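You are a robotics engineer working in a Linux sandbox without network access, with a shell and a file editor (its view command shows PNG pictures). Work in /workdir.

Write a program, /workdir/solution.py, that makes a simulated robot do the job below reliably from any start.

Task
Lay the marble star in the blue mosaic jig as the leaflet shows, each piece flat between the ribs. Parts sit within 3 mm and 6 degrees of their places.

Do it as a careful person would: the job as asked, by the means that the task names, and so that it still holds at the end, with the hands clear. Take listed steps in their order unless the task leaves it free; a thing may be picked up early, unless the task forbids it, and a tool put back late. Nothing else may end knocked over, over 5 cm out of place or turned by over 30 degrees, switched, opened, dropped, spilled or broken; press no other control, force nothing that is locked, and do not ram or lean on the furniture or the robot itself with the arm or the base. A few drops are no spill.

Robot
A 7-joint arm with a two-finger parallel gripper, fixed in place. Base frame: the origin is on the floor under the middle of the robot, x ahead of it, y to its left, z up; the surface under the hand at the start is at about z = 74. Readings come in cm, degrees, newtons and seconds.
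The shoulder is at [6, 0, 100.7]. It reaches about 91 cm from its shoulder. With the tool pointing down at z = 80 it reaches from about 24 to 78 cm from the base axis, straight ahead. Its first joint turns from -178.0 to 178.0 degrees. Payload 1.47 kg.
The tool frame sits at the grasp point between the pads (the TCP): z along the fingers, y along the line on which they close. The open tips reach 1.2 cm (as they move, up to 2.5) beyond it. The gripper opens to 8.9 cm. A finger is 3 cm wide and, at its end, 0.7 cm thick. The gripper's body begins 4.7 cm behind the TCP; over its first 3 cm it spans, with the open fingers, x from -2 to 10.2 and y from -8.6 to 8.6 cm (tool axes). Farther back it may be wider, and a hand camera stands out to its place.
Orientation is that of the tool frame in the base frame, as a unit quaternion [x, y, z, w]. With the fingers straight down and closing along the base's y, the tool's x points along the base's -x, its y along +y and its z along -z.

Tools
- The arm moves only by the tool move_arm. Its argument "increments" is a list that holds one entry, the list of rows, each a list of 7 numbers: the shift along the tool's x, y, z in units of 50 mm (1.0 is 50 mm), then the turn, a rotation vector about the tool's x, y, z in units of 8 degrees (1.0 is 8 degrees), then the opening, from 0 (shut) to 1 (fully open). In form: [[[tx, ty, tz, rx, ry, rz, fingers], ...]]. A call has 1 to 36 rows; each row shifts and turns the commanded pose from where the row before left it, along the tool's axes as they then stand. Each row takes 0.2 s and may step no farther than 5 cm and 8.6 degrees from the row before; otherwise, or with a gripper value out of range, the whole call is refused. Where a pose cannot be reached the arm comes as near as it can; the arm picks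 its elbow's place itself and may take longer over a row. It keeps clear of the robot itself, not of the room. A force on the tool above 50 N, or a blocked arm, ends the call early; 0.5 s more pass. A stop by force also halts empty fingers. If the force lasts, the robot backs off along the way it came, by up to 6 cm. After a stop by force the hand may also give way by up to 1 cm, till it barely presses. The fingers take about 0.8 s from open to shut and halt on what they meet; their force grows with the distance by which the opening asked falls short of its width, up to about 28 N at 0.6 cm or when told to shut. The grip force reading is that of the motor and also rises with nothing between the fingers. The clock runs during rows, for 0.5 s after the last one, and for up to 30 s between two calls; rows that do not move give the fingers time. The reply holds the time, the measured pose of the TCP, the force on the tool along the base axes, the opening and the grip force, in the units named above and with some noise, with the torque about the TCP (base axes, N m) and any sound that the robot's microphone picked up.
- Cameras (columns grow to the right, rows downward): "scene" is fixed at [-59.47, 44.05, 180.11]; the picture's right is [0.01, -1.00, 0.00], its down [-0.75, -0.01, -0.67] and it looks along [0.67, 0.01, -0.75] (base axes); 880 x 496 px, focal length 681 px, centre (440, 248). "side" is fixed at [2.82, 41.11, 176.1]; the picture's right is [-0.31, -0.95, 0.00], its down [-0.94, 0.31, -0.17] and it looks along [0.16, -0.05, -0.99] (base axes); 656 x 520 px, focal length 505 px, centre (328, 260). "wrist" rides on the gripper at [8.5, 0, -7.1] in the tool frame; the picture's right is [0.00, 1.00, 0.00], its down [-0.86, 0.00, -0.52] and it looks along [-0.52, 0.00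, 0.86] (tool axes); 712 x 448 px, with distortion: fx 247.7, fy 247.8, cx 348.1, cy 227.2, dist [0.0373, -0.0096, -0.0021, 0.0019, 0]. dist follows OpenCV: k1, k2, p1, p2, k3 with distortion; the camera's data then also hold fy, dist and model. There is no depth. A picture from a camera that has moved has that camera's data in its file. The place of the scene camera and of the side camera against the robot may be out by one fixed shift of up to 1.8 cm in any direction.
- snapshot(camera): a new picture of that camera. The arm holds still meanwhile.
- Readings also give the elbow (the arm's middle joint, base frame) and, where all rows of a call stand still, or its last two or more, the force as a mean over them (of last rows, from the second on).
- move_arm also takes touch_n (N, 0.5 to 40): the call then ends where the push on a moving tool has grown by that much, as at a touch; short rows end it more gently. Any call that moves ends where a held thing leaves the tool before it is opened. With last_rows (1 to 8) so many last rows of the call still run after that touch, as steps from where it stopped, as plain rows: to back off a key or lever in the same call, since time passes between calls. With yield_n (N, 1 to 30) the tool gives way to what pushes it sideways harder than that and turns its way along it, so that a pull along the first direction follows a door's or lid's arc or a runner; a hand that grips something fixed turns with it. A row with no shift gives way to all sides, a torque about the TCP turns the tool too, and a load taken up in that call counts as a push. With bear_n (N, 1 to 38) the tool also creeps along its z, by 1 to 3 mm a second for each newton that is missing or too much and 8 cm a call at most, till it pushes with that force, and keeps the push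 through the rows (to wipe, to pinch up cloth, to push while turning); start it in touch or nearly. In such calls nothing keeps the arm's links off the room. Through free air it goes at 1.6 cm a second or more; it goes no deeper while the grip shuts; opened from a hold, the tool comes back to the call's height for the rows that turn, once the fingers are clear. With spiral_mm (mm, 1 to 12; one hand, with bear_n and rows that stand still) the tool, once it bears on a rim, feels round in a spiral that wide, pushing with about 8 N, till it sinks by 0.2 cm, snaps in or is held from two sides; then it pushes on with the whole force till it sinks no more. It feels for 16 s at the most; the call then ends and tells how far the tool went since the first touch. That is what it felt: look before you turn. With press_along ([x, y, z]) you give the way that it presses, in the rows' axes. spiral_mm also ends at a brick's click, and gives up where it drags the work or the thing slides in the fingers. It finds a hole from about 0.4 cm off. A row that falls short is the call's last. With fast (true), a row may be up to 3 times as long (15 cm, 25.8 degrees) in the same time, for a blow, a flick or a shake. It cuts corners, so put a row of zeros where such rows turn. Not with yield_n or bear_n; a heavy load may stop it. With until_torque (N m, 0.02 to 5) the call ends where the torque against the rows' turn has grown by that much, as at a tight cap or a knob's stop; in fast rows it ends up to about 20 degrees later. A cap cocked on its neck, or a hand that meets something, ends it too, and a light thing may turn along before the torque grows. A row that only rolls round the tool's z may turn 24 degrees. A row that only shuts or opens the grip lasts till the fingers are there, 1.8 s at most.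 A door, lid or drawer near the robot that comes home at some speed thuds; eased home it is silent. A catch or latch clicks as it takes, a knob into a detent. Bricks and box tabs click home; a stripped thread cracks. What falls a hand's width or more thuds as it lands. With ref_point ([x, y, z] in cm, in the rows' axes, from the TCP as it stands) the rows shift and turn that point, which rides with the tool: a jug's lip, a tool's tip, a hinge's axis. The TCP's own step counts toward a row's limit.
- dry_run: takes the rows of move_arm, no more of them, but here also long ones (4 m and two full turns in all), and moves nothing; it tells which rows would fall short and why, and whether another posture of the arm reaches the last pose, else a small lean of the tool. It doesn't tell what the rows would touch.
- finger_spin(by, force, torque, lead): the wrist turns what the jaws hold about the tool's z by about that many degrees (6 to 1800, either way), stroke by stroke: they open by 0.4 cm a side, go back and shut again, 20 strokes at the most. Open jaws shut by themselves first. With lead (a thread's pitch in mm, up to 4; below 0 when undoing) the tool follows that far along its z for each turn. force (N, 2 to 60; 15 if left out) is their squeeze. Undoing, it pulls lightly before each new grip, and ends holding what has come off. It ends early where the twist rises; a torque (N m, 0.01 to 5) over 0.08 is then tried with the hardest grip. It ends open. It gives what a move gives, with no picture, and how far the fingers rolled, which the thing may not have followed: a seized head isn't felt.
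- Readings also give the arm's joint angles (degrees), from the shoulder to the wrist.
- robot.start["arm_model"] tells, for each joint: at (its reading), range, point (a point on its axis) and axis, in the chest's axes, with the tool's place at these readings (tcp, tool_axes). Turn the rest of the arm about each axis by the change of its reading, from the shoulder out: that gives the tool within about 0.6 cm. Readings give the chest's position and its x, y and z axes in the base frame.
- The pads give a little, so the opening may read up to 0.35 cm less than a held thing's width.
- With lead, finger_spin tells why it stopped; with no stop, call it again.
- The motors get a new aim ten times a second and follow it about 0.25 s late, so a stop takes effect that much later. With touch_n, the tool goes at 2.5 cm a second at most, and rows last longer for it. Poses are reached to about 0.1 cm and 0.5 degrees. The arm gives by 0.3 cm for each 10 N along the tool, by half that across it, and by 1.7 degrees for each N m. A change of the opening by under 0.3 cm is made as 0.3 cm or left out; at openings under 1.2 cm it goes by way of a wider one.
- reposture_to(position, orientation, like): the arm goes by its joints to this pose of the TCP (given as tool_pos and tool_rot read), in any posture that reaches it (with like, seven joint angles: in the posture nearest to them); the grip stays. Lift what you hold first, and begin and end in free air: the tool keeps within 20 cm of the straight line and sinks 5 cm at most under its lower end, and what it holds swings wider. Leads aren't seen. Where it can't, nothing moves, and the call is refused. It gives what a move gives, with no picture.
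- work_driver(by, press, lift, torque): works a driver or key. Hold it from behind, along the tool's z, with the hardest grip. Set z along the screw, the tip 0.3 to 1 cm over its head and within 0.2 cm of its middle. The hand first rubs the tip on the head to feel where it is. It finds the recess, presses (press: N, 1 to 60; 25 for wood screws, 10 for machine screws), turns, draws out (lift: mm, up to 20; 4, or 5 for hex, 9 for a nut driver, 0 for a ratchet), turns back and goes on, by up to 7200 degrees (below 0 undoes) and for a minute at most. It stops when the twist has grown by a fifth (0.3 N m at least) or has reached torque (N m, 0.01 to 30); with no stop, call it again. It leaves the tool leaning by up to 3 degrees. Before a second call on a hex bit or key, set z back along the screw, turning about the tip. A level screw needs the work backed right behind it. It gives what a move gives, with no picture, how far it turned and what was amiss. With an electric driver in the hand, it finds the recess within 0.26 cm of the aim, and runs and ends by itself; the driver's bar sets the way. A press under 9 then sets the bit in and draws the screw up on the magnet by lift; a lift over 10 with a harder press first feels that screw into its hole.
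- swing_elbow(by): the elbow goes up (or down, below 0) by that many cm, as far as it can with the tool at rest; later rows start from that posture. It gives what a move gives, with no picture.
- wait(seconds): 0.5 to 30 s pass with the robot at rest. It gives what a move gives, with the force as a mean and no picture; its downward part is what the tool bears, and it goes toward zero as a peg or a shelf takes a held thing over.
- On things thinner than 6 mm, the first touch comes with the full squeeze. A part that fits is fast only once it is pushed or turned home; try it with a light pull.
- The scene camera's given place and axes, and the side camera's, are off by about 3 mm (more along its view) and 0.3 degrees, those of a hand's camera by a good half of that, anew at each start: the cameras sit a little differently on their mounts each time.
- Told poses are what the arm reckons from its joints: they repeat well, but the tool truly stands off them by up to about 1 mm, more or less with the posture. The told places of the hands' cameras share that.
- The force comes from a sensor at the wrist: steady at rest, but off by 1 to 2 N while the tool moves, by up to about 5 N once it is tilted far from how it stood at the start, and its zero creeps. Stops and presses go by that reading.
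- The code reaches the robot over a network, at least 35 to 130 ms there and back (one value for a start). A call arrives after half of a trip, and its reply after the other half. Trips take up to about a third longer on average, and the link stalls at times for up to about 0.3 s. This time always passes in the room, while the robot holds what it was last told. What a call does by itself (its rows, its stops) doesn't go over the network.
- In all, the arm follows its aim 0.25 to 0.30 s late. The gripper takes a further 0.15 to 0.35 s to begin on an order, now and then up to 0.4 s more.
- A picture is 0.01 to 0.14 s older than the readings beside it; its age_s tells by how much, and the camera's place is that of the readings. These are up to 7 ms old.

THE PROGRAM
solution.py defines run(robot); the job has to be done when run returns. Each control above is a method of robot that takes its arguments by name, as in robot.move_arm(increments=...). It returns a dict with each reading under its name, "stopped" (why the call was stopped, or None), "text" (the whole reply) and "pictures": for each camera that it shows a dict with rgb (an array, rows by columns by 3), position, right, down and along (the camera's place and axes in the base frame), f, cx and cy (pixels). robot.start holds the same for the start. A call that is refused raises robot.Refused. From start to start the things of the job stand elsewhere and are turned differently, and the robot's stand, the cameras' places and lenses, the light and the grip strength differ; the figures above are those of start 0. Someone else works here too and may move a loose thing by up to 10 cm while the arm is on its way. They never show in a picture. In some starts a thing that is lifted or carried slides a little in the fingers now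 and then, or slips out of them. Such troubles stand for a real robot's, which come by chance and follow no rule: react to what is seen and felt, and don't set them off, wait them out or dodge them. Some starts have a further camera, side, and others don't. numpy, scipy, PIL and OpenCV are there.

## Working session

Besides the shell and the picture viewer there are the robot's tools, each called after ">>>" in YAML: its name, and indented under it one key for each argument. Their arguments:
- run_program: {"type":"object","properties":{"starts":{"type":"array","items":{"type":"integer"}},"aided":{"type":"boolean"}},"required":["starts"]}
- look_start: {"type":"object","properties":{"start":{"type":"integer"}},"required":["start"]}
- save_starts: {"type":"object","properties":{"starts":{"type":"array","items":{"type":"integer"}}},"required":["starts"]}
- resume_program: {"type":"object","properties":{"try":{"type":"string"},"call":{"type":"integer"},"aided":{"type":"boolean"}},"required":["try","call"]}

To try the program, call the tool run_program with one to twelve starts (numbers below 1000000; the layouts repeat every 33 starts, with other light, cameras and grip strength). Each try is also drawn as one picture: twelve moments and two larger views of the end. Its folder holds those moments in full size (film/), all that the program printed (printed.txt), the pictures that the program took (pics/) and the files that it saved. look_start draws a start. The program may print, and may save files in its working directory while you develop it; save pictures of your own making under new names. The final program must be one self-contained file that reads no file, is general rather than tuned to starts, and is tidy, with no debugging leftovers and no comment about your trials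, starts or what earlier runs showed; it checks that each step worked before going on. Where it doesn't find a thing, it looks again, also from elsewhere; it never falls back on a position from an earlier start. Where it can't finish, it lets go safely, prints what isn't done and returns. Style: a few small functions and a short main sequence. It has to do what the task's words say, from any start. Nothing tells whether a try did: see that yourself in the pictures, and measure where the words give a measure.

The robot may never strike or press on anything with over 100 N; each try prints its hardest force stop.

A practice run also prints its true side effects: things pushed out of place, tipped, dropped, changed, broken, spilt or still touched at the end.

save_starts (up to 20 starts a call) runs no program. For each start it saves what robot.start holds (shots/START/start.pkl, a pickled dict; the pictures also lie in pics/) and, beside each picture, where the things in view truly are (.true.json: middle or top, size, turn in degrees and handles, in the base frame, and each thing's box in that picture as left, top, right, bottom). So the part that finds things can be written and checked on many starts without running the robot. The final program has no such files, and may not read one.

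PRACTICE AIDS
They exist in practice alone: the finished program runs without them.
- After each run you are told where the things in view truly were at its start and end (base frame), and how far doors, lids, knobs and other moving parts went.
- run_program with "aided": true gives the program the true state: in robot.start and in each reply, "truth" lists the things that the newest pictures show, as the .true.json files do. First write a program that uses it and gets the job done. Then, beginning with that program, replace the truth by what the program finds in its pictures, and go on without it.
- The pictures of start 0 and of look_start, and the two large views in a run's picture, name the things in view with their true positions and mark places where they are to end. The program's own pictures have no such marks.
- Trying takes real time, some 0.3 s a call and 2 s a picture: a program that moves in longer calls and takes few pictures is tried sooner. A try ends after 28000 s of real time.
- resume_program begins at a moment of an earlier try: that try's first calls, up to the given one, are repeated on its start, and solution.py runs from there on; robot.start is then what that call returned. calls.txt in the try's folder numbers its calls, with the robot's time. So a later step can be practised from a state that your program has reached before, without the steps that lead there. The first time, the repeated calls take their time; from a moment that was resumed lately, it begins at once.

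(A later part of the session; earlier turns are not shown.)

```bash
cd /workdir; cat > rep.py <<'EOF'
import re,sys,glob,numpy as np
for pat in sys.argv[1:]:
  for d in sorted(glob.glob(f'runs/{pat}*'),key=lambda d:(d[:8],len(d),d)):
    try: T=open(d+'/out.txt').read().splitlines()
    except OSError: continue
    print('==',d[5:]); last=None; rep=0
    for l in T:
        l=l.replace('DEV ',''); k=l.split()[1] if len(l.split())>1 else ''; nums=[float(x) for x in re.findall(r'-?\d+\.?\d*(?:e-?\d+)?',l.split(']',1)[-1])]; show=True
        if k=='grip': show=nums[1]<20 or nums[-1]<0.7
        elif k=='check': show=abs(nums[0]-nums[3])>.2 or min(nums[4:])<.5
        elif k=='sight': show=abs(nums[0])>.06 or abs(nums[2])>.13 or nums[3]>1.5 or min(nums[4:-5])<.5 or max(map(abs,nums[-5:-3]))>.12
        elif k=='lower': show='None' not in l or max(map(abs,nums[:2]))>.09; l=l[:50]
        elif k=='feel': show=abs(nums[0])>.06
        elif k=='examine': show='None' in l or nums[-1]<.66 or np.hypot(nums[0]-nums[3],nums[1]-nums[4])>.6 or nums[5]>76
        elif k=='survey': l=l[:14]+' '.join(f"{a}{float(b):.0f},{float(c):.0f}:{e}" for a,b,c,_,e in re.findall(r"'(\w)', (\S+), (\S+), (\S+), (\S+)\)",l) if .35<float(e)<.65)+f" n>.65: {sum(float(e)>=.65 for e in re.findall(r', ([0-9.]+)[)]',l))}"
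        elif k=='sheets' or k=='sag' and abs(nums[0])<.1: show=False
        elif k=='jig': show=nums[-1]<.6
        if show:
            l=re.sub(r'\s+',' ',l.replace('array',''))[:150]
            print(' ',l); rep+=1
            if rep>int(__import__('os').environ.get('N',30)): print('  ...'); break
    M=open(d+'/moves.txt').read().splitlines()
    for l in [l for l in M if ('stopped' in l and not re.match(r'\d+ \S*(feel/sink)',l)) or 'short' in l or 'sound' in l][:8]: print('  M',re.sub(r'\[ *-?\d+( +-?\d+){6}\]','',l)[:170])
EOF
python rep.py 008
```

```text
== 008_start0
  [18] survey [(b52,18:0.59 g46,11:0.42 r62,27:0.36 n>.65: 16
  [102] take failed
  [108] examine red [16.49 58.85 75.8 ] (([21.44, 57.11, 75.76]), 131.7, 4, 0.91)
  [128] grip 3.4 19.9 [0.4, 0.1, 0.1] depth 0.8
  [202] rake [67.95 48.52 77.47 0. 20. ] [61.93 43.8 77.47 0. 20. ] 3.445773886730943 3.1547845851765075
  [210] examine white [58.1 40.33 75.89] (([60.48, 41.19, 75.76]), 45.1, 3, 0.96)
  [289] real s 341 cpu 19
  M 101 take/sink 173.0 [16.46, 58.8, 77.81] w4.76 g0.0 F[0.1, 0.0, 0.5]  stopped in row 9: the force on the tool changed by as much as was asked; the commanded pose now lies
== 008_start23
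  [18] survey [(g45,-25:0.54 b54,-24:0.37 b58,-24:0.37 n>.65: 16
  [62] sight [-0.02 -0.03 -0. ] tilt 0.2 [1. 0.24 0.73 nan] jig [-0.03 -0.01 0. ] 0.03 0.41
  [71] rake [ 82.96 -21.63 77.53 0. 25. ] [ 73.33 -18.93 77.53 0. 25. ] 1.6578736196932282 1.6578736196932282
  [80] examine green [ 72.99 -18.8 75.8 ] (([ 73.65, -18.68, 76.02]), 75.7, 8, 0.85)
  [88] stray [72.39 -7.01 79.93]
  [93] examine green [72.39 -7.01 76.4 ] (([72.62, -7.23, 76.07]), 99.9, 10, 0.58)
  [101] stray [72.38 -6.91 80.02]
  [174] rake [83.94 38.31 77.39 0. 50. ] [74.97 33.9 77.39 0. 50. ] 1.3398916081437822 1.3398916081437822
  [183] examine red [70.91 31.9 75.88] (([79.84, 36.34, 75.86]), 164.5, 1, 0.9)
  [185] examine red [79.84 36.34 75.86] (([79.94, 36.35, 75.8 ]), 163.2, 0, 0.62)
  [185] rake [83.93 38.31 77.39 0. 50. ] [74.95 33.9 77.39 0. 50. ] 1.3472509208863093 1.3472509208863093
  [194] examine red [70.96 31.94 75.8 ] (([79.71, 36.31, 76.03]), 164.6, 2, 0.8)
  [198] rake [83.86 38.31 77.39 0. 50. ] [74.88 33.9 77.39 0. 50. ] 1.3766343163902897 1.3766343163902897
  [207] examine red [70.85 31.91 75.96] (([79.78, 36.34, 75.9 ]), 164.3, 1, 0.77)
  [209] examine red [79.78 36.34 75.9 ] (([79.88, 36.46, 75.8 ]), 163.5, 0, 0.63)
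  [209] rake [83.88 38.43 77.39 0. 50. ] [74.91 34.01 77.39 0. 50. ] 1.4710775844824067 1.4710775844824067
  [218] examine red [70.91 32.03 75.8 ] (([79.83, 36.35, 75.9 ]), 164.5, 1, 0.87)
  [220] examine red [79.83 36.35 75.9 ] (([79.96, 36.33, 75.8 ]), 163.1, 0, 0.62)
  [220] rake [83.95 38.28 77.39 0. 50. ] [74.98 33.88 77.39 0. 50. ] 1.3160134403357593 1.3160134403357593
  [229] examine red [70.99 31.92 75.8 ] (([79.77, 36.35, 75.92]), 164.4, 1, 0.81)
  [231] examine red [79.77 36.35 75.92] (([79.97, 36.37, 75.8 ]), 163.2, 0, 0.64)
  [231] rake [83.96 38.33 77.39 0. 50. ] [74.99 33.92 77.39 0. 50. ] 1.3487194792527832 1.3487194792527832
  [240] examine red [71. 31.95 75.8 ] (([79.85, 36.34, 75.85]), 164.2, 0, 0.92)
  [242] rake [83.97 38.31 77.39 0. 50. ] [75. 33.9 77.39 0. 50. ] 1.3309807860746896 1.3309807860746896
  [251] examine red [71. 31.94 75.8 ] (([79.79, 36.34, 75.93]), 164.6, 1, 0.9)
  [253] examine red [79.79 36.34 75.93] (([80.01, 36.34, 75.8 ]), 163.0, 0, 0.61)
  [253] rake [83.99 38.29 77.39 0. 50. ] [75.02 33.89 77.39 0. 50. ] 1.3083789933102246 1.3083789933102246
  [262] examine red [71.03 31.93 75.8 ] (([79.85, 36.35, 75.87]), 164.5, 1, 0.89)
  [264] rake [83.94 38.32 77.39 0. 50. ] [74.97 33.91 77.39 0. 50. ] 1.3495884029565532 1.3495884029565532
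  [273] examine red [70.97 31.94 75.8 ] (([79.81, 36.33, 75.9 ]), 164.5, 1, 0.91)
  [277] rake [83.88 38.3 77.39 0. 50. ] [74.9 33.89 77.39 0. 50. ] 1.362805468707025 1.362805468707025
  ...
  M 74 rake 135.5 [76.04, -19.66, 77.58] w2.0 g0.0 F[-0.8, -0.3, 0.3]  stopped in row 17: the force on the tool changed by as much as was asked; the commanded pose now lies o
  M 86 bring/put_back/sink 164.4 [72.38, -7.01, 77.38] w3.39 g27.8 F[-0.1, 0.2, 0.4]  stopped in row 25: the force on the tool changed by as much as was asked; the commanded 
  M 99 bring/put_back/sink 194.5 [72.45, -6.94, 77.5] w3.39 g27.7 F[-0.1, 0.1, 0.4]  stopped in row 25: the force on the tool changed by as much as was asked; the commanded p
  M 175 rake/travel 330.9 [81.39, 37.02, 82.48] w1.97 g0.1 F[-0.5, 0.6, -0.1]   ['out of reach, approached as far as the arm can: row 14 (row 14: joint 1 at its end (1 is at 
  M 176 rake/sink 331.8 [81.4, 37.09, 82.55] w1.97 g0.0 F[-1.0, 0.2, 0.1]   ['out of reach, approached as far as the arm can: row 1 (row 1: joint 1 at its end (1 is at the sh
  M 177 rake 332.6 [81.4, 37.09, 82.43] w1.97 g0.1 F[-1.0, 0.8, 0.1]   ['out of reach, approached as far as the arm can: row 1 (row 1: joint 1 at its end (1 is at the shoulde
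  M 186 rake/travel 349.2 [81.34, 37.18, 82.28] w2.0 g0.0 F[-1.1, 0.6, -0.2]   ['out of reach, approached as far as the arm can: row 4 (row 4: joint 1 at its end (1 is at the
  M 187 rake/sink 350.8 [81.48, 36.96, 82.27] w2.0 g0.0 F[-1.1, 1.0, -0.1]   ['out of reach, approached as far as the arm can: row 1 (row 1: joint 1 at its end (1 is at the s
== 008_start31
  [18] survey [(r18,59:0.63 g47,19:0.49 b54,27:0.39 b52,25:0.38 n>.65: 15
  [26] grip 3.38 18.9 [-0.3, 0.0, 0.1] depth 1.11
  [41] grip 3.46 18.7 [0.2, 0.1, 0.0] depth 1.01
  [56] grip 3.38 19.2 [-0.1, 0.0, 0.1] depth 1.07
  [71] grip 3.38 18.8 [0.1, -0.1, 0.0] depth 1.09
  [86] grip 3.38 18.9 [0.3, -0.1, -0.2] depth 0.82
  [90] sight [ 0. -0.05 0.24] tilt 0.3 [0.99 0.99 0.92 nan] jig [ 0.01 -0. 0. ] 0.04 0.31
  [101] grip 3.38 18.7 [0.5, -0.2, 0.0] depth 0.81
  [111] feel red 0.26
  [121] feel red 0.24
  [131] feel red 0.24
  [131] stray [37.22 54.93 79.28]
  [135] examine red [37.22 54.93 76.4 ] (([37.51, 55.2 , 76.94]), 20.8, 6, 0.76)
  [137] feel red 0.28
  [147] feel red 0.25
  [157] feel red 0.26
  [161] grip 2.66 1.8 [0.4, -1.8, 2.0] depth 0.27
  [161] take failed
  [167] examine red [37.51 55.2 76.94] (([37.28, 54.97, 76.59]), 21.6, 1, 0.93)
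  [174] grip 3.38 18.6 [0.1, -0.4, 0.0] depth 0.83
  [189] grip 2.63 0.1 [0.2, -0.2, 0.2] depth 0.87
  [189] take failed
  [195] examine red [32.07 28.82 75.8 ] (([37.05, 32.64, 75.76]), 38.9, 2, 0.91)
  [200] grip 3.38 18.3 [0.3, -0.4, -0.1] depth 0.9
  [215] grip 3.35 18.9 [0.0, 0.2, 0.2] depth 0.8
  [230] grip 3.31 18.5 [0.4, -0.3, -0.1] depth 0.8
  [242] rake [34.18 83.4 77.28 0. 55. ] [28.63 75.08 77.28 0. 55. ] 1.0725559562708975 1.0725559562708975
  [248] examine white [26.9 71.58 75.8 ] (([28.03, 73.79, 75.8 ]), -60.4, 0, 0.61)
  [248] rake [29.24 76.38 77.51 0. 25. ] [26.33 66.81 77.51 0. 25. ] 5.090236089604584 5.090236089604584
  [254] examine white [25.12 64.22 75.8 ] (([26.06, 64.91, 75.8 ]), -62.1, 0, 0.84)
  [258] grip 3.31 18.7 [0.2, 0.0, -0.1] depth 0.67
  ...
  M 159 take/sink 294.7 [37.54, 55.14, 78.78] w5.4 g0.0 F[0.1, -0.6, 0.7]  stopped in row 11: the force on the tool changed by as much as was asked; the commanded pose now li
  M 161 take/grip 298.2 [37.67, 55.13, 79.12] w2.66 g1.8 F[0.4, -1.8, 2.0]  stopped in row 4: the held thing left the tool; the commanded pose is now the measured one 
  M 244 rake/sink 445.4 [34.15, 83.18, 78.27] w2.02 g0.0 F[0.1, -0.1, -0.3]   ['out of reach, approached as far as the arm can: row 7 (row 7: the arm is stretched; short by 0
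  M 256 take/sink 472.5 [26.07, 65.0, 77.59] w4.68 g0.0 F[0.0, -0.1, 0.6]  stopped in row 12: the force on the tool changed by as much as was asked; the commanded pose now li
  M 280 bring/put_back/sink 524.0 [26.1, 65.05, 77.46] w3.31 g19.0 F[0.5, -0.1, 0.0]  stopped in row 23: the force on the tool changed by as much as was asked; the commanded 
  M 293 bring/carry/travel 554.2 [27.23, 59.06, 80.74] w2.45 g0.1 F[0.3, -0.4, -0.4]  stopped in row 21: the held thing left the tool; the commanded pose is now the measured 
  M 299 take/sink 568.0 [26.47, 59.55, 78.82] w5.36 g0.6 F[0.1, -0.3, -0.3]  stopped in row 11: the force on the tool changed by as much as was asked; the commanded pose now 
  M 304 bring/put_back/sink 579.9 [26.11, 65.03, 77.88] w3.35 g19.0 F[0.3, -0.2, 0.0]  stopped in row 22: the force on the tool changed by as much as was asked; the commanded
```

```bash
cd /workdir && ls && wc -l src/* && cat build.sh && cat src/a_head.py src/b_view.py
```

```text
base.py
build.sh
dv.py
grid.py
jiggeo.py
mont.py
pics
rep.py
runs
shots
solution.py
src
start0
t_b.py
t_bev.py
t_close.py
t_close2.py
t_col.py
t_det.py
t_det2.py
t_e.py
t_h.py
t_lay.py
t_p.py
t_p2.py
t_p3.py
t_s.py
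t_x.py
tt.py
util.py
v
   69 src/a_head.py
  220 src/b_view.py
  146 src/c_arm.py
  222 src/d_pieces.py
  447 src/e_job.py
   54 src/x_exp1.py
   28 src/x_exp2.py
   37 src/z_dev.py
 1223 total
#!/bin/bash
# build.sh main-part [dev]
cd /workdir; cat src/a_head.py src/b_view.py src/c_arm.py src/d_pieces.py $(ls src/[e-w]_*.py 2>/dev/null) $@ > solution.py
"""Lay the marble star in the blue jig: green diamonds, red diamonds, white triangles, black squares.

Lengths are in cm, angles in degrees, forces in N. Poses are 4 x 4 matrices in the base frame.
"""
from copy import copy
from dataclasses import dataclass

import cv2
import numpy as np
from scipy.ndimage import gaussian_filter1d, map_coordinates
from scipy.optimize import least_squares
from scipy.spatial.transform import Rotation

TABLE = 74.0
THICK = 1.8                      # of every piece
STAR = 5.4                       # edge of the star, along the middle of a rib
RIM_IN, RIM_OUT = 9.13, 9.79     # half widths of the jig's rim
FLOOR, RIB, RIM = 0.8, 1.13, 1.2  # heights in the jig, over the table
FULL_OPEN = 8.89


# ---------------------------------------------------------------- geometry

def wrap(angle, period=360.0):
    return (angle + period / 2) % period - period / 2


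def unit(angle):
    return np.array([np.cos(np.radians(angle)), np.sin(np.radians(angle)), 0.0])


def frame(xyz=(0, 0, 0), yaw=0.0, pitch=0.0, roll=0.0):
    pose = np.eye(4)
    pose[:3, :3] = Rotation.from_euler("ZYX", [yaw, pitch, roll], degrees=True).as_matrix()
    pose[:3, 3] = xyz
    return pose


def nudged(pose, step):
    """The pose shifted by step[:3] and turned by step[3:], both along its own axes."""
    change = frame(step[:3])
    change[:3, :3] = Rotation.from_rotvec(step[3:], degrees=True).as_matrix()
    return pose @ change


def apply(pose, points):
    return np.asarray(points, float) @ pose[:3, :3].T + pose[:3, 3]


def yaw_of(pose):
    return np.degrees(np.arctan2(pose[1, 0], pose[0, 0]))


def tilt_of(pose):
    return np.degrees(np.arccos(min(1.0, abs(pose[2, 2]))))


def flat_distance(a, b):
    return np.hypot(a[0] - b[0], a[1] - b[1])


def lattice(xs, ys, zs):
    return np.stack(np.meshgrid(xs, ys, zs, indexing="ij"), -1).reshape(-1, 3).astype(float)


def robust(errors, scale):
    """Lets errors beyond the scale count for little in a fit."""
    return scale * np.arcsinh(errors / scale)


# ---------------------------------------------------------------- pictures

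WOOD, BLUE, GREEN, RED, WHITE, GREY, BLACK, OTHER, HIDDEN = range(9)


def materials(rgb):
    """Labels each pixel by its colour and brightness against those of the table's wood."""
    r, g, b = np.moveaxis(np.log(cv2.GaussianBlur(rgb, (0, 0), 0.7) + 8), -1, 0)
    u, v, light = r - g, b - g, (r + g + b) / 3
    wood = (u > 0.03) & (u < 0.35) & (v < -0.1) & (light > 4.3)
    base = [np.median(x[wood]) for x in (u, v, light)] if wood.mean() > 0.02 else (0.17, -0.26, 5.0)
    u, v, light = u - base[0], v - base[1], light - base[2]
    return np.uint8(np.select(
        [(u < -0.34) & (v > 0.33), (u < -0.3) & (v < 0.25), u > 0.2, (abs(u) < 0.14) & (v < 0.13) & (light > -0.7),
         light < -0.4, (v > 0.13) & (light > 0.05), v > 0.13],
        [BLUE, GREEN, RED, WOOD, BLACK, WHITE, GREY], OTHER))


class View:
    """A picture with its camera; mount corrects the told place of the camera."""

    def __init__(self, picture, mount=np.zeros(6)):
        self.rgb = np.float32(picture["rgb"])
        u, _, vt = np.linalg.svd(np.array([picture[k] for k in ("right", "down", "along")]).T)
        self.pose = frame(picture["position"])
        self.pose[:3, :3] = u @ vt
        self.pose = nudged(self.pose, mount)
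        self.focal = np.array([picture["f"], picture.get("fy", picture["f"])])
        self.centre = np.array([picture["cx"], picture["cy"]])
        self.dist = np.array(picture.get("dist", np.zeros(5)), float)
        self.labels = materials(self.rgb)
        self.clear = np.zeros(self.rgb.shape[:2], np.uint8)
        self.clear[3:-3, 3:-3] = 1

    def project(self, points, pose=None):
        pose = self.pose if pose is None else pose
        q = (points - pose[:3, 3]) @ pose[:3, :3]
        depth = np.maximum(q[..., 2], 1e-3)
        x, y = np.clip(q[..., 0] / depth, -2, 2), np.clip(q[..., 1] / depth, -2, 2)
        k1, k2, p1, p2, k3 = self.dist
        r = x * x + y * y
        gain = 1 + r * (k1 + r * (k2 + r * k3))
        return self.centre + self.focal * np.stack(
            [x * gain + 2 * p1 * x * y + p2 * (r + 2 * x * x),
             y * gain + p1 * (r + 2 * y * y) + 2 * p2 * x * y], -1)

    def hide(self, corners, margin=2):
        """Marks a convex body as standing in the way."""
        local = apply(np.linalg.inv(self.pose), corners)
        ahead = np.abs(local[:, :2]).max(1) < 2 * local[:, 2]
        if ahead.any():
            hull = cv2.convexHull(np.int32(self.project(corners[ahead]).round()))
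            cv2.fillConvexPoly(self.clear, hull, 0)
            cv2.polylines(self.clear, [hull], True, 0, 2 * margin)

    def without(self, bodies):
        """A copy of the view with these bodies hidden."""
        view = copy(self)
        view.clear = self.clear.copy()
        for corners in bodies:
            view.hide(corners)
        return view

    def sample(self, pixels):
        """Colours at the pixels (rows x columns x 2), and where they show the room."""
        pixels = np.float32(pixels)
        return (cv2.remap(self.rgb, pixels, None, cv2.INTER_CUBIC),
                cv2.remap(self.clear, pixels, None, cv2.INTER_NEAREST) > 0)

    def labels_at(self, points):
        pixels = np.int32(self.project(points).round())
        x, y = pixels[..., 0].clip(0, self.clear.shape[1] - 1), pixels[..., 1].clip(0, self.clear.shape[0] - 1)
        return np.where(self.clear[y, x], self.labels[y, x], HIDDEN)

    def from_above(self, grid, z):
        """The picture redrawn on a level grid at height z."""
        return self.sample(self.project(np.dstack([grid, np.full(grid.shape[:2], z)])))

    def profiles(self, points, normals, offsets):
        """Colours across edges: gives the pixels, their normals, the colours and which are usable."""
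        at = self.project(points)
        along = self.project(points + 0.01 * np.cross(normals, [0, 0, 1])) - at
        along /= np.linalg.norm(along, axis=1, keepdims=True) + 1e-9
        across = along[:, ::-1] * [-1, 1]
        across *= np.sign(np.sum((self.project(points + 0.01 * normals) - at) * across, 1))[:, None]
        line = at[:, None] + offsets[:, None] * across[:, None]
        colours, clear = zip(*(self.sample(line + k * along[:, None]) for k in (-1.5, -0.5, 0.5, 1.5)))
        return at, across, np.mean(colours, 0), np.all(clear, (0, 2))


def level_grid(centre, half, step):
    ticks = np.arange(-half, half + step / 2, step)
    return np.dstack(np.meshgrid(centre[0] + ticks, centre[1] + ticks))


def is_blue(rgb):
    r, g, b = np.moveaxis(rgb, -1, 0)
    return (r < 0.62 * b) & (g < 0.92 * b) & (g > 1.15 * r) & (b > 45)


def peaks(score, offsets):
    """For each row of the score: the offset of its peak, and its height (0 where it has none)."""
    rows, best = np.arange(len(score)), score.argmax(1)
    k = best.clip(1, len(offsets) - 2)
    a, b, c = score[rows, k - 1], score[rows, k], score[rows, k + 1]
    shift = np.clip((a - c) / (2 * (a - 2 * b + c) - 1e-9), -1, 1)
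    return offsets[k] + shift * (offsets[1] - offsets[0]), np.where(best == k, b, 0)


# ---------------------------------------------------------------- the jig

def spot_jig(view, centre, half):
    """Rough pose of the blue square in a view, and how much of it shows."""
    step = 0.3
    grid = level_grid(centre, half, step)
    rgb, clear = view.from_above(grid, TABLE + RIM)
    blue = np.float32(is_blue(rgb) & clear)
    local = level_grid((0, 0), 17, step)
    best = (0.0, None)
    for yaw in np.arange(-45, 45, 1.5):
        side = np.abs(local @ frame(yaw=yaw)[:2, :2]).max(2)
        inside, ring = side < RIM_OUT, (side >= RIM_OUT) & (side < RIM_OUT + 2)
        score = cv2.filter2D(blue, -1, np.float32(1.0 * inside - ring) / inside.sum(), borderType=cv2.BORDER_CONSTANT)
        k = np.unravel_index(score.argmax(), score.shape)
        if score[k] > best[0]:
            best = (score[k], frame([*grid[k], TABLE], yaw))
    return best


def jig_edges():
    """Points and normals in the jig's frame: outer rim edge (sort 0), inner rim edge (1), ribs (2)."""
    rows = []
    for angle in range(0, 360, 90):
        out = unit(angle)
        for t in np.linspace(-8.5, 8.5, 25):
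            rows.append((out * RIM_OUT + t * unit(angle + 90) + [0, 0, RIM], out, 0))
            rows.append((out * RIM_IN + t * unit(angle + 90) + [0, 0, RIM], -out, 1))
    for angle in range(0, 360, 45):
        for start, way in ((0, angle), (1, angle + 45), (1, angle - 45)):
            for t in np.linspace(0.2, 0.8, 5):
                rows.append((STAR * (start * unit(angle) + t * unit(way)) + [0, 0, RIB], unit(way + 90), 2))
    return [np.array(column) for column in zip(*rows)]


def match_jig(view, jig, search):
    """Finds the jig's edges near where they should be: (jig points, pixels, pixel normals)."""
    points, normals, sort = jig_edges()
    offsets = np.arange(-search - 2, search + 2.1, 0.25)
    at, across, colours, clear = view.profiles(apply(jig, points), normals @ jig[:3, :3].T, offsets)
    grey = np.log(colours.mean(2) + 10)
    slope = gaussian_filter1d(grey, 2, axis=1, order=1) * 4
    ridge = -gaussian_filter1d(grey, 3, axis=1, order=2) * 16
    score = np.choose(sort[:, None], [np.abs(slope), -slope, ridge])
    shift, strength = peaks(score[:, 8:-8], offsets[8:-8])
    good = clear & (strength > 0.02) & is_blue(np.where(sort[:, None] == 0, colours[:, 0], colours.mean(1)))
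    return points[good], (at + shift[:, None] * across)[good], across[good]


def fit_jig(views, jig, spread, searches):
    """Fits the hand camera's mount (6 numbers) and the jig's x, y and yaw, each within its spread.

    Gives the jig's pose, the mount and the share of the jig's edges that were found.
    """
    def moved(x):
        return nudged(jig, [x[6], x[7], 0, 0, 0, x[8]])

    def errors(x):
        return np.concatenate([np.sum((view.project(apply(moved(x), points), nudged(told, x[:6])) - pixels) * across, 1)
                               for view, told, (points, pixels, across) in zip(views, poses, matches)])

    x, poses = np.zeros(9), [view.pose for view in views]
    for search in searches:
        matches = [match_jig(view, moved(x), search) for view in views]
        x = least_squares(lambda x: np.r_[robust(errors(x), 0.3), 0.4 * x / spread], x, x_scale=spread).x
        for view, told in zip(views, poses):
            view.pose = nudged(told, x[:6])
    return moved(x), x[:6], np.sum(np.abs(errors(x)) < 0.5) / (len(views) * len(jig_edges()[0]))


# ---------------------------------------------------------------- the leaflets

SHEET_WIDTH, SHEET_HEIGHT, SHEET_LEAN = 42.0, 29.7, 30.0
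UP_SHEET = frame(pitch=SHEET_LEAN)[:3, 2]


def spot_leaflets(views, jig, bearing):
    """The sheets that lean behind the jig. A sheet's frame lies in the middle of its foot, z up along it."""
    step, found = 0.5, []
    xs, ys, ups = np.arange(RIM_OUT + 2, 45, step), np.arange(-100, 70, step), (-1.0, 1.0, 3.0, 6.0, 9.0)
    half = round(SHEET_WIDTH / 2 / step)
    ends = np.r_[[-1] * 3, [1] * 3, [0] * (2 * half - 5), [1] * 3, [-1] * 3] / 6
    for yaw in bearing + np.arange(-50, 50, 2):
        if abs(wrap(yaw - yaw_of(jig), 90)) > 12:
            continue
        base = frame(jig[:3, 3], yaw)
        points = apply(base, lattice(xs, ys, [0]) + np.outer(ups, UP_SHEET)[:, None]).reshape(len(ups), len(xs), -1, 3)
        labels = np.array([view.labels_at(points) for view in views])
        seen = np.sum(labels != HIDDEN, 0)
        paper = np.sum((labels == WHITE) | (labels == GREY), 0) / np.maximum(seen, 1)
        foot = cv2.blur((paper[1] - paper[0]) * (seen[0] > 0), (2 * half + 1, 3))
        score = foot + 0.4 * cv2.filter2D(paper[1:].mean(0), -1, ends[None]) * (foot > 0.25)
        found += [(score[i, j], base @ frame([xs[i], ys[j], 0], pitch=SHEET_LEAN))
                  for j, i in enumerate(score.argmax(0)) if score[i, j] > 0.45]
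    sheets = []
    for _, pose in sorted(found, key=lambda f: -f[0]):
        if all(abs(apply(np.linalg.inv(sheet), pose[:3, 3])[1]) > SHEET_WIDTH - 4 for sheet in sheets):
            sheets.append(pose)
    return sheets


def sheet_points(sheet):
    return apply(sheet, lattice([0], np.linspace(-0.5, 0.5, 22) * SHEET_WIDTH, np.linspace(0, SHEET_HEIGHT, 16)))


def sheet_distance(sheet, points):
    """How far the points are from the sheet and from the room behind it."""
    x, y, _ = apply(np.linalg.inv(sheet), points).T
    over = points[:, 2] - TABLE - SHEET_HEIGHT * UP_SHEET[2]
    return np.linalg.norm(np.maximum(0, [-x, np.abs(y) - SHEET_WIDTH / 2, over]), axis=0)
```

```bash
cd /workdir && cat src/c_arm.py src/d_pieces.py
```

```text
# ---------------------------------------------------------------- the arm

MAX_TURN = 172.0


def tip_length(width):
    """How far the finger tips reach beyond the TCP; they swing out on links as the gripper shuts."""
    return np.sqrt(5.5 ** 2 - (3.55 - (FULL_OPEN - width) / 2) ** 2) - 3.0


def reach(lean):
    """How far from the shoulder the TCP gets over the table."""
    return 63.2 + 7.6 * np.cos(np.radians(lean)) + 27 * np.sin(np.radians(lean))


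def raised(stance, by):
    return np.add(stance, [0, 0, by, 0, 0])


def hand_balls(width):
    """The hand as balls in the tool frame: rows of x, y, z and radius."""
    finger = np.array([(0, width / 2 + 0.3, 1, 1.6), (0, width / 2 + 0.9, -2, 2), (0, width / 2 + 2.4, -4.8, 2.2)])
    body = [(8.5, 0, -7.1, 2.4), (5, 0, -9, 3.5), (0, 0, -9, 5), (0, 0, -16, 6.5), (0, 0, -24, 6.5)]
    return np.vstack([finger, finger * [1, -1, 1, 1], body])


def hide_hand(view, tool, width):
    """Marks what the fingers, their links and the gripper's body cover in the hand's picture."""
    pad, tip = width / 2, tip_length(width)
    parts = [lattice((-1.55, 1.55), (pad, pad + 0.75), (tip, tip - 4)),
             lattice((-1.55, 1.55), (pad + 0.3, pad + 1.3), (tip - 1.8, tip - 5)),
             np.vstack([lattice((-1.7, 1.7), (pad + 0.3, pad + 1.8), (tip - 3.6, tip - 5)),
                        lattice((-1.7, 1.7), (pad + 0.3, pad + 4.6), (tip - 6.4, tip - 7))])]
    for side in (1, -1):
        for part in parts:
            view.hide(apply(tool, part * [1, side, 1]), 1)
    view.clear[int(view.project(apply(tool, [2, 0, -4.4]))[1]):] = 0


class Arm:
    """Moves the hand through stances: x, y, z, turn and lean.

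    Turn is the direction of the hand's camera, counted from straight out from the shoulder; it is
    near the last joint's angle and so must not wrap. Lean tips the fingers away from the shoulder.
    """

    def __init__(self, robot):
        self.robot = robot
        self.reading = robot.start
        self.shoulder = np.add(robot.start["chest position"], robot.start["arm_model"]["point"][1])
        self.mount = np.zeros(6)
        self.width = FULL_OPEN
        self.aim = self.pose
        self.stance = np.r_[self.place, self.turn_to(self.place, yaw_of(self.aim)), 0.0]
        self.stance[3] = wrap(self.stance[3] + robot.start["joint angles"][6]) - robot.start["joint angles"][6]

    @property
    def place(self):
        return np.array(self.reading["tool_pos"], float)

    @property
    def pose(self):
        pose = frame(self.place)
        pose[:3, :3] = Rotation.from_quat(self.reading["tool_rot"]).as_matrix()
        return pose

    @property
    def opening(self):
        return self.reading["gripper_width"]

    def bearing(self, point):
        return np.degrees(np.arctan2(point[1] - self.shoulder[1], point[0] - self.shoulder[0]))

    def turn_to(self, point, yaw):
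        return wrap(yaw - self.bearing(point))

    def pose_at(self, stance):
        return frame(stance[:3], self.bearing(stance), -stance[4]) @ frame(yaw=stance[3], roll=180)

    def path(self, stances, step=4.0):
        """The way through the stances, cut into steps that a row can make."""
        path = [np.array(stances[0], float)]
        for goal in np.array(stances[1:], float):
            start = path[-1]
            swing = np.abs(goal - start)[3:].sum() + 1.3 * abs(self.bearing(goal) - self.bearing(start))
            count = int(np.ceil(max(np.linalg.norm((goal - start)[:3]) / step, swing / 7.5, 1)))
            path += list(np.linspace(start, goal, count + 1)[1:])
        return path

    def rows(self, stances):
        """The rows that take the commanded pose through the stances."""
        rows = []
        for goal in map(self.pose_at, stances):
            step = np.linalg.inv(self.aim) @ goal
            turn = Rotation.from_matrix(step[:3, :3]).as_rotvec(degrees=True)
            step = np.r_[step[:3, 3] / max(1, np.linalg.norm(step[:3, 3]) / 4.9), turn / max(1, np.linalg.norm(turn) / 8.4)]
            self.aim = nudged(self.aim, step)
            rows.append([float(v) for v in (*step[:3] / 5, *step[3:] / 8, self.width / FULL_OPEN)])
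        return rows

    def go(self, *stances, width=None, step=4.0, rest=1, **options):
        """Goes through the stances; tells whether it got there without a stop."""
        self.width = self.width if width is None else min(width, FULL_OPEN)
        path = self.path([self.stance, *stances], step)
        path = path[1:] + [path[-1]] * rest
        for first in range(0, len(path), 36):
            part = path[first:first + 36]
            self.reading = self.robot.move_arm(increments=[self.rows(part)], **options)
            if self.reading["stopped"]:
                self.aim = self.pose
                self.stance = np.r_[self.place, min(part, key=lambda s: np.linalg.norm(self.pose_at(s) - self.aim))[3:]]
                self.stance[3] += wrap(yaw_of(self.aim) - yaw_of(self.pose_at(self.stance)))
                return False
            self.stance = part[-1]
        if len(path) > rest + 2:
            self.correct_aim()
        return True

    def correct_aim(self):
        """Draws the reckoned commanded pose toward the measured one, so that errors don't add up."""
        off = np.linalg.inv(self.aim) @ self.pose
        step = np.r_[off[:3, 3], Rotation.from_matrix(off[:3, :3]).as_rotvec(degrees=True)]
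        far = np.linalg.norm(step[:3]) > 0.2 or np.linalg.norm(step[3:]) > 0.8
        self.aim = nudged(self.aim, step * (1 if far else 0.25))

    def sink(self, stance, gently, **options):
        """Goes to the stance from above, the last cm gently, and stops at a touch."""
        return self.go(*(raised(stance, h) for h in np.arange(round(gently * 10), -1, -1) / 10),
                       step=0.5, touch_n=3.5, **options)

    def grip(self, width):
        self.go(width=width, rest=4)

    def lift_elbow(self):
        """Puts the elbow back on top where it has wandered to a side."""
        if abs((self.reading["elbow"] - self.shoulder) @ unit(self.bearing(self.place) + 90)) > 6:
            self.reading = self.robot.swing_elbow(by=20)

    def look(self, camera="wrist"):
        picture = self.robot.snapshot(camera=camera)["pictures"][camera]
        if camera != "wrist":
            return View(picture)
        view = View(picture, self.mount)
        hide_hand(view, self.pose, self.opening)
        return view

# ---------------------------------------------------------------- the pieces

@dataclass(eq=False)
class Shape:
    """A piece's frame lies in the middle of its top face. Grips are directions of the tool's x."""
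    name: str
    corners: np.ndarray
    period: int
    width: float
    grips: tuple

    def __post_init__(self):
        self.corners = np.c_[self.corners, np.zeros(len(self.corners))]
        self.sides = np.roll(self.corners, -1, 0) - self.corners
        self.normals = np.cross(self.sides, [0, 0, 1]) / np.linalg.norm(self.sides, axis=1)[:, None]
        self.body = np.vstack([self.corners, self.corners - [0, 0, THICK]])
        spread = np.linspace(0.1, 0.9, 5)[:, None, None] * self.sides + self.corners
        self.border = spread.reshape(-1, 3)
        self.middle = self.corners.mean(0)
        self.face = np.vstack([self.middle + k * (self.border - self.middle) for k in (0.25, 0.5, 0.75)])


DIAMOND = Shape("diamond", [(4.465, 0), (0, 1.85), (-4.465, 0), (0, -1.85)], 180, 3.42, (22.5, -22.5, 157.5, -157.5))
TRIANGLE = Shape("triangle", [(-1.668, 0), (1.668, -3.335), (1.668, 3.335)], 360, 3.34, (90, -90))
SQUARE = Shape("square", [(2.5, -2.5), (2.5, 2.5), (-2.5, 2.5), (-2.5, -2.5)], 90, 5.0, (0, 90, 180, -90))
SHAPES = {"green": DIAMOND, "red": DIAMOND, "white": TRIANGLE, "black": SQUARE}
LABELS = {"green": GREEN, "red": RED, "white": WHITE, "black": BLACK}


@dataclass(eq=False)
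class Piece:
    colour: str
    pose: np.ndarray
    score: float = 0.0

    @property
    def shape(self):
        return SHAPES[self.colour]

    @property
    def place(self):
        return self.pose[:3, 3]

    @property
    def on_table(self):
        return self.place[2] < TABLE + THICK + 0.25 and tilt_of(self.pose) < 5


def line_strengths(view, grid, z, angles):
    """For each direction of the normal, how clearly a straight edge runs through each grid point, 0 to 1."""
    step = grid[0, 1, 0] - grid[0, 0, 0]
    rgb, clear = view.from_above(grid, z)
    clear = cv2.erode(np.float32(clear), np.ones((3, 3)))[..., None]
    tone = cv2.GaussianBlur(np.log(rgb.clip(0) + 20), (0, 0), 0.8)
    dy, dx = (clear * d / np.float32(step) for d in np.gradient(tone, axis=(0, 1)))
    xx, xy, yy = (cv2.GaussianBlur(np.sum(a * b, 2), (0, 0), 0.5) for a, b in ((dx, dx), (dx, dy), (dy, dy)))
    local = level_grid((0, 0), step * np.ceil(2.0 / step), step)
    maps = []
    for angle in angles:
        nx, ny, _ = np.float32(unit(angle))
        across = nx * nx * xx + 2 * nx * ny * xy + ny * ny * yy
        slope = np.sqrt(np.maximum(0, across - 7 * (xx + yy - across)))
        kernel = np.maximum(0, 1 - np.abs(local @ [nx, ny]) / step) * (np.abs(local @ [ny, -nx]) < 1.9)
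        maps.append(cv2.filter2D(slope / (slope + 0.4), -1, np.float32(kernel / kernel.sum())))
    return maps


def outline_guesses(view, centre, half, shapes, top, step=0.2):
    """Poses at which all sides of a shape lie on edges: a list of (shape, pose, how clearly)."""
    grid = level_grid(centre, half + 3, step)
    angles = np.arange(0, 180, 5.625)
    upper, lower = (line_strengths(view, grid, z, angles) for z in (top, top - THICK))
    to_camera = np.float32(view.pose[:2, 3] - grid)
    votes = []
    for k, angle in enumerate(np.r_[angles, angles + 180]):
        facing = to_camera @ np.float32(unit(angle)[:2]) > 0
        a, b = upper[k % len(angles)], lower[k % len(angles)]
        vote = np.where(facing, 0.35 * (a + b) + 0.3 * np.maximum(a, b), a)
        votes.append(np.pad(np.log(vote + 0.03), 20, constant_values=-4))
    size, guesses = len(grid), []
    for shape in shapes:
        best, best_yaw = np.full((size, size), -9, np.float32), np.zeros((size, size))
        first = np.degrees(np.arctan2(shape.normals[:, 1], shape.normals[:, 0]))
        for yaw in np.arange(0, shape.period, 5.625):
            middles = apply(frame(yaw=yaw), shape.corners + shape.sides / 2)[:, :2]
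            total = np.mean([votes[round((yaw + angle) / 5.625) % len(votes)][y:y + size, x:x + size]
                             for angle, (x, y) in zip(first, 20 + np.int32((middles / step).round()))], 0)
            best_yaw[total > best] = yaw
            best = np.maximum(best, total)
        summit = (best == cv2.dilate(best, np.ones((5, 5)))) & (best > np.log(0.22))
        guesses += [(shape, frame([*grid[k], top], best_yaw[k]), np.exp(best[k])) for k in zip(*np.nonzero(summit))]
    return guesses


def edge_peak(view, points, normal, search, side=0.0):
    """The strongest edge along a straight run of points: (its pixel, its normal, its strength, usable points).

    The pixel belongs to the middle of the usable points. A side other than 0 limits the search there.
    """
    offsets = np.arange(-search - 1.5, search + 1.6, 0.25)
    _, across, colours, clear = view.profiles(points, np.tile(normal, (len(points), 1)), offsets)
    if clear.sum() < 4:
        return None
    slope = gaussian_filter1d(np.log(colours[clear].clip(0) + 20), 2, axis=1, order=1) * 4
    score = np.linalg.norm(np.median(slope, 0), axis=1) * np.exp(-0.5 * (offsets / (1.2 * search)) ** 2)
    (shift,), (strength,) = peaks((score * (offsets * side < side ** 2 + 1e-9))[None, 5:-5], offsets[5:-5])
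    across = across[clear].mean(0)
    return view.project(points[clear].mean(0)) + shift * across, across, strength, clear


def match_piece(view, shape, pose, search, feet):
    """Looks for the middle of the piece's bevelled top edges and maybe for its foot, each edge in two halves.

    Gives rows of (point in the piece's frame, pixel, pixel normal, strength, trust, number of the half).
    """
    camera, rows = apply(np.linalg.inv(pose), view.pose[:3, 3]), []
    for half in range(2 * len(shape.sides)):
        corner, side, normal = shape.corners[half // 2], shape.sides[half // 2], shape.normals[half // 2]
        edge = corner + (np.linspace(0.08, 0.5, 9) + 0.42 * (half % 2))[:, None] * side
        upper, lower = edge - 0.05 * normal - [0, 0, 0.06], edge - 0.025 * normal - [0, 0, THICK]
        a, b, c = view.project(apply(pose, [upper[0], upper[-1], lower[0]]))
        flank = abs(np.linalg.det([b - a, c - a])) / (np.linalg.norm(b - a) + 1e-9)
        if (camera - corner) @ normal < 0:
            lines = [(upper, 0, 1)]
        elif flank < 3.5:
            lines = [(lower if feet else upper, 0, 1)]
        else:
            lines = [(upper, 0.6 * flank, 0.5), (lower, -0.6 * flank, 1)][:1 + feet]
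        for points, limit, trust in lines:
            peak = edge_peak(view, apply(pose, points), pose[:3, :3] @ normal, search, limit)
            if peak:
                pixel, across, strength, used = peak
                rows.append([*points[used].mean(0), *pixel, *across, strength, trust * strength / (strength + 0.05), half])
    return np.array(rows).reshape(-1, 10)


# How far a piece may be off a guess: x, y, z and the turns about them.
FLAT = np.array([1.0, 1.0, 0.001, 0.01, 0.01, 10.0])
ANYHOW = np.array([1.0, 1.0, 1.0, 15.0, 15.0, 10.0])
HELD = np.array([0.5, 0.06, 0.02, 0.1, 0.2, 0.4])
SLID = np.array([0.04, 0.06, 0.4, 0.1, 1.0, 0.4])


def fit_piece(views, shape, guess, spread=FLAT, heading=0.0, feet=True, start=np.zeros(6)):
    """Refines a pose on the edges; gives it and, for each side, how well it shows there (nan: hidden).

    The spread and the start count from the guess along the piece's axes, turned by the heading.
    """
    def moved(x):
        return nudged(guess @ axes, x) @ axes.T

    def errors(x):
        pose = moved(x)
        return np.concatenate([np.sum((view.project(apply(pose, m[:, :3])) - m[:, 3:5]) * m[:, 5:7], 1)
                               for view, m in zip(views, matches)])

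    x, axes = np.array(start, float), frame(yaw=heading)
    for search in (5, 3, 3):
        matches = [match_piece(view, shape, moved(x), search, feet) for view in views]
        strength, trust, half = np.vstack(matches)[:, 7:].T
        if len(trust) < 4:
            return guess, np.zeros(len(shape.sides))
        x = least_squares(lambda x: np.r_[robust(errors(x), 0.15 * search) * trust, 0.4 * x / spread], x,
                          x_scale=spread, max_nfev=15).x
    shown = np.exp(-0.5 * (errors(x) * np.maximum(trust, 0.5)) ** 2) * np.tanh(strength / 0.1)
    sides = [shown[half // 2 == k] for k in range(len(shape.sides))]
    return moved(x), np.array([(side.mean() + np.sort(side)[len(side) // 2:].mean()) / 2 if len(side) else np.nan
                               for side in sides])


def agreement(sides, hidden=0.4):
    """One figure for all sides, 0 to 1; it is low as soon as one side doesn't show."""
    return np.prod(0.02 + np.nan_to_num(sides, nan=hidden)) ** 0.5


def face_share(view, colour, pose):
    """How much of the top face has the piece's colour (glare counts in part); None where it is hidden."""
    face = view.labels_at(apply(pose, SHAPES[colour].face))
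    if np.mean(face == HIDDEN) > 0.3:
        return None
    shares = np.bincount(face, minlength=HIDDEN + 1) / np.sum(face != HIDDEN)
    own = shares[LABELS[colour]]
    return own + min(0.9, 0.5 + 2 * own) * (shares[GREY] + shares[WHITE] * (colour != "white"))


def likeness(view, colour, pose, slack):
    """How much the view shows such a piece within the slack of that pose, and other things round it, 0 to 1."""
    shape, inside = SHAPES[colour], face_share(view, colour, pose)
    if inside is None:
        return None
    camera = apply(np.linalg.inv(pose), view.pose[:3, 3])
    facing = np.sum((camera - shape.corners) * shape.normals, 1) > 0
    border = shape.border.reshape(5, -1, 3)
    rim = view.labels_at(apply(pose, border - (slack + np.linalg.norm(camera) / 150) * shape.normals))
    ring = view.labels_at(apply(pose, border + 0.5 * shape.normals - np.outer(facing, [0, 0, THICK])))
    bare = ((rim == WOOD) | (rim == BLUE)).mean(0)
    ground = np.sum((ring <= RED) & (ring != LABELS[colour])) / max(1, np.sum(ring != HIDDEN))
    return inside * (1 - 0.7 * bare.max()) * (1 - 0.4 * np.mean(ring == LABELS[colour])) * min(1, 0.4 + 1.2 * ground)


def rate(views, colour, pose, slack=0.1):
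    scores = [s for s in (likeness(view, colour, pose, slack) for view in views) if s is not None]
    return np.mean(scores) if scores else 0.0


def spot_pieces(views, colours, centre, half, tops=(TABLE + THICK,), spread=FLAT):
    """All pieces of these colours that the views show round the centre, the likeliest first."""
    shapes = list(dict.fromkeys(SHAPES[c] for c in colours))
    guesses = [Piece(colour, pose, vote * rate(views, colour, pose, 0.45))
               for view in views for top in tops for shape, pose, vote in outline_guesses(view, centre, half, shapes, top)
               for colour in colours if SHAPES[colour] is shape]
    found = []
    for guess in sorted((g for g in guesses if g.score > 0.18), key=lambda g: -g.score):
        if not any(flat_distance(guess.place, p.place) < 2.5 and p.score > 0.7 for p in found):
            pose, sides = fit_piece(views, guess.shape, guess.pose, spread)
            found.append(Piece(guess.colour, pose, agreement(sides) * rate(views, guess.colour, pose)))
    best = []
    for piece in sorted(found, key=lambda p: -p.score):
        if piece.score > 0.2 and all(flat_distance(piece.place, p.place) > 3 for p in best):
            best.append(piece)
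    return best
```

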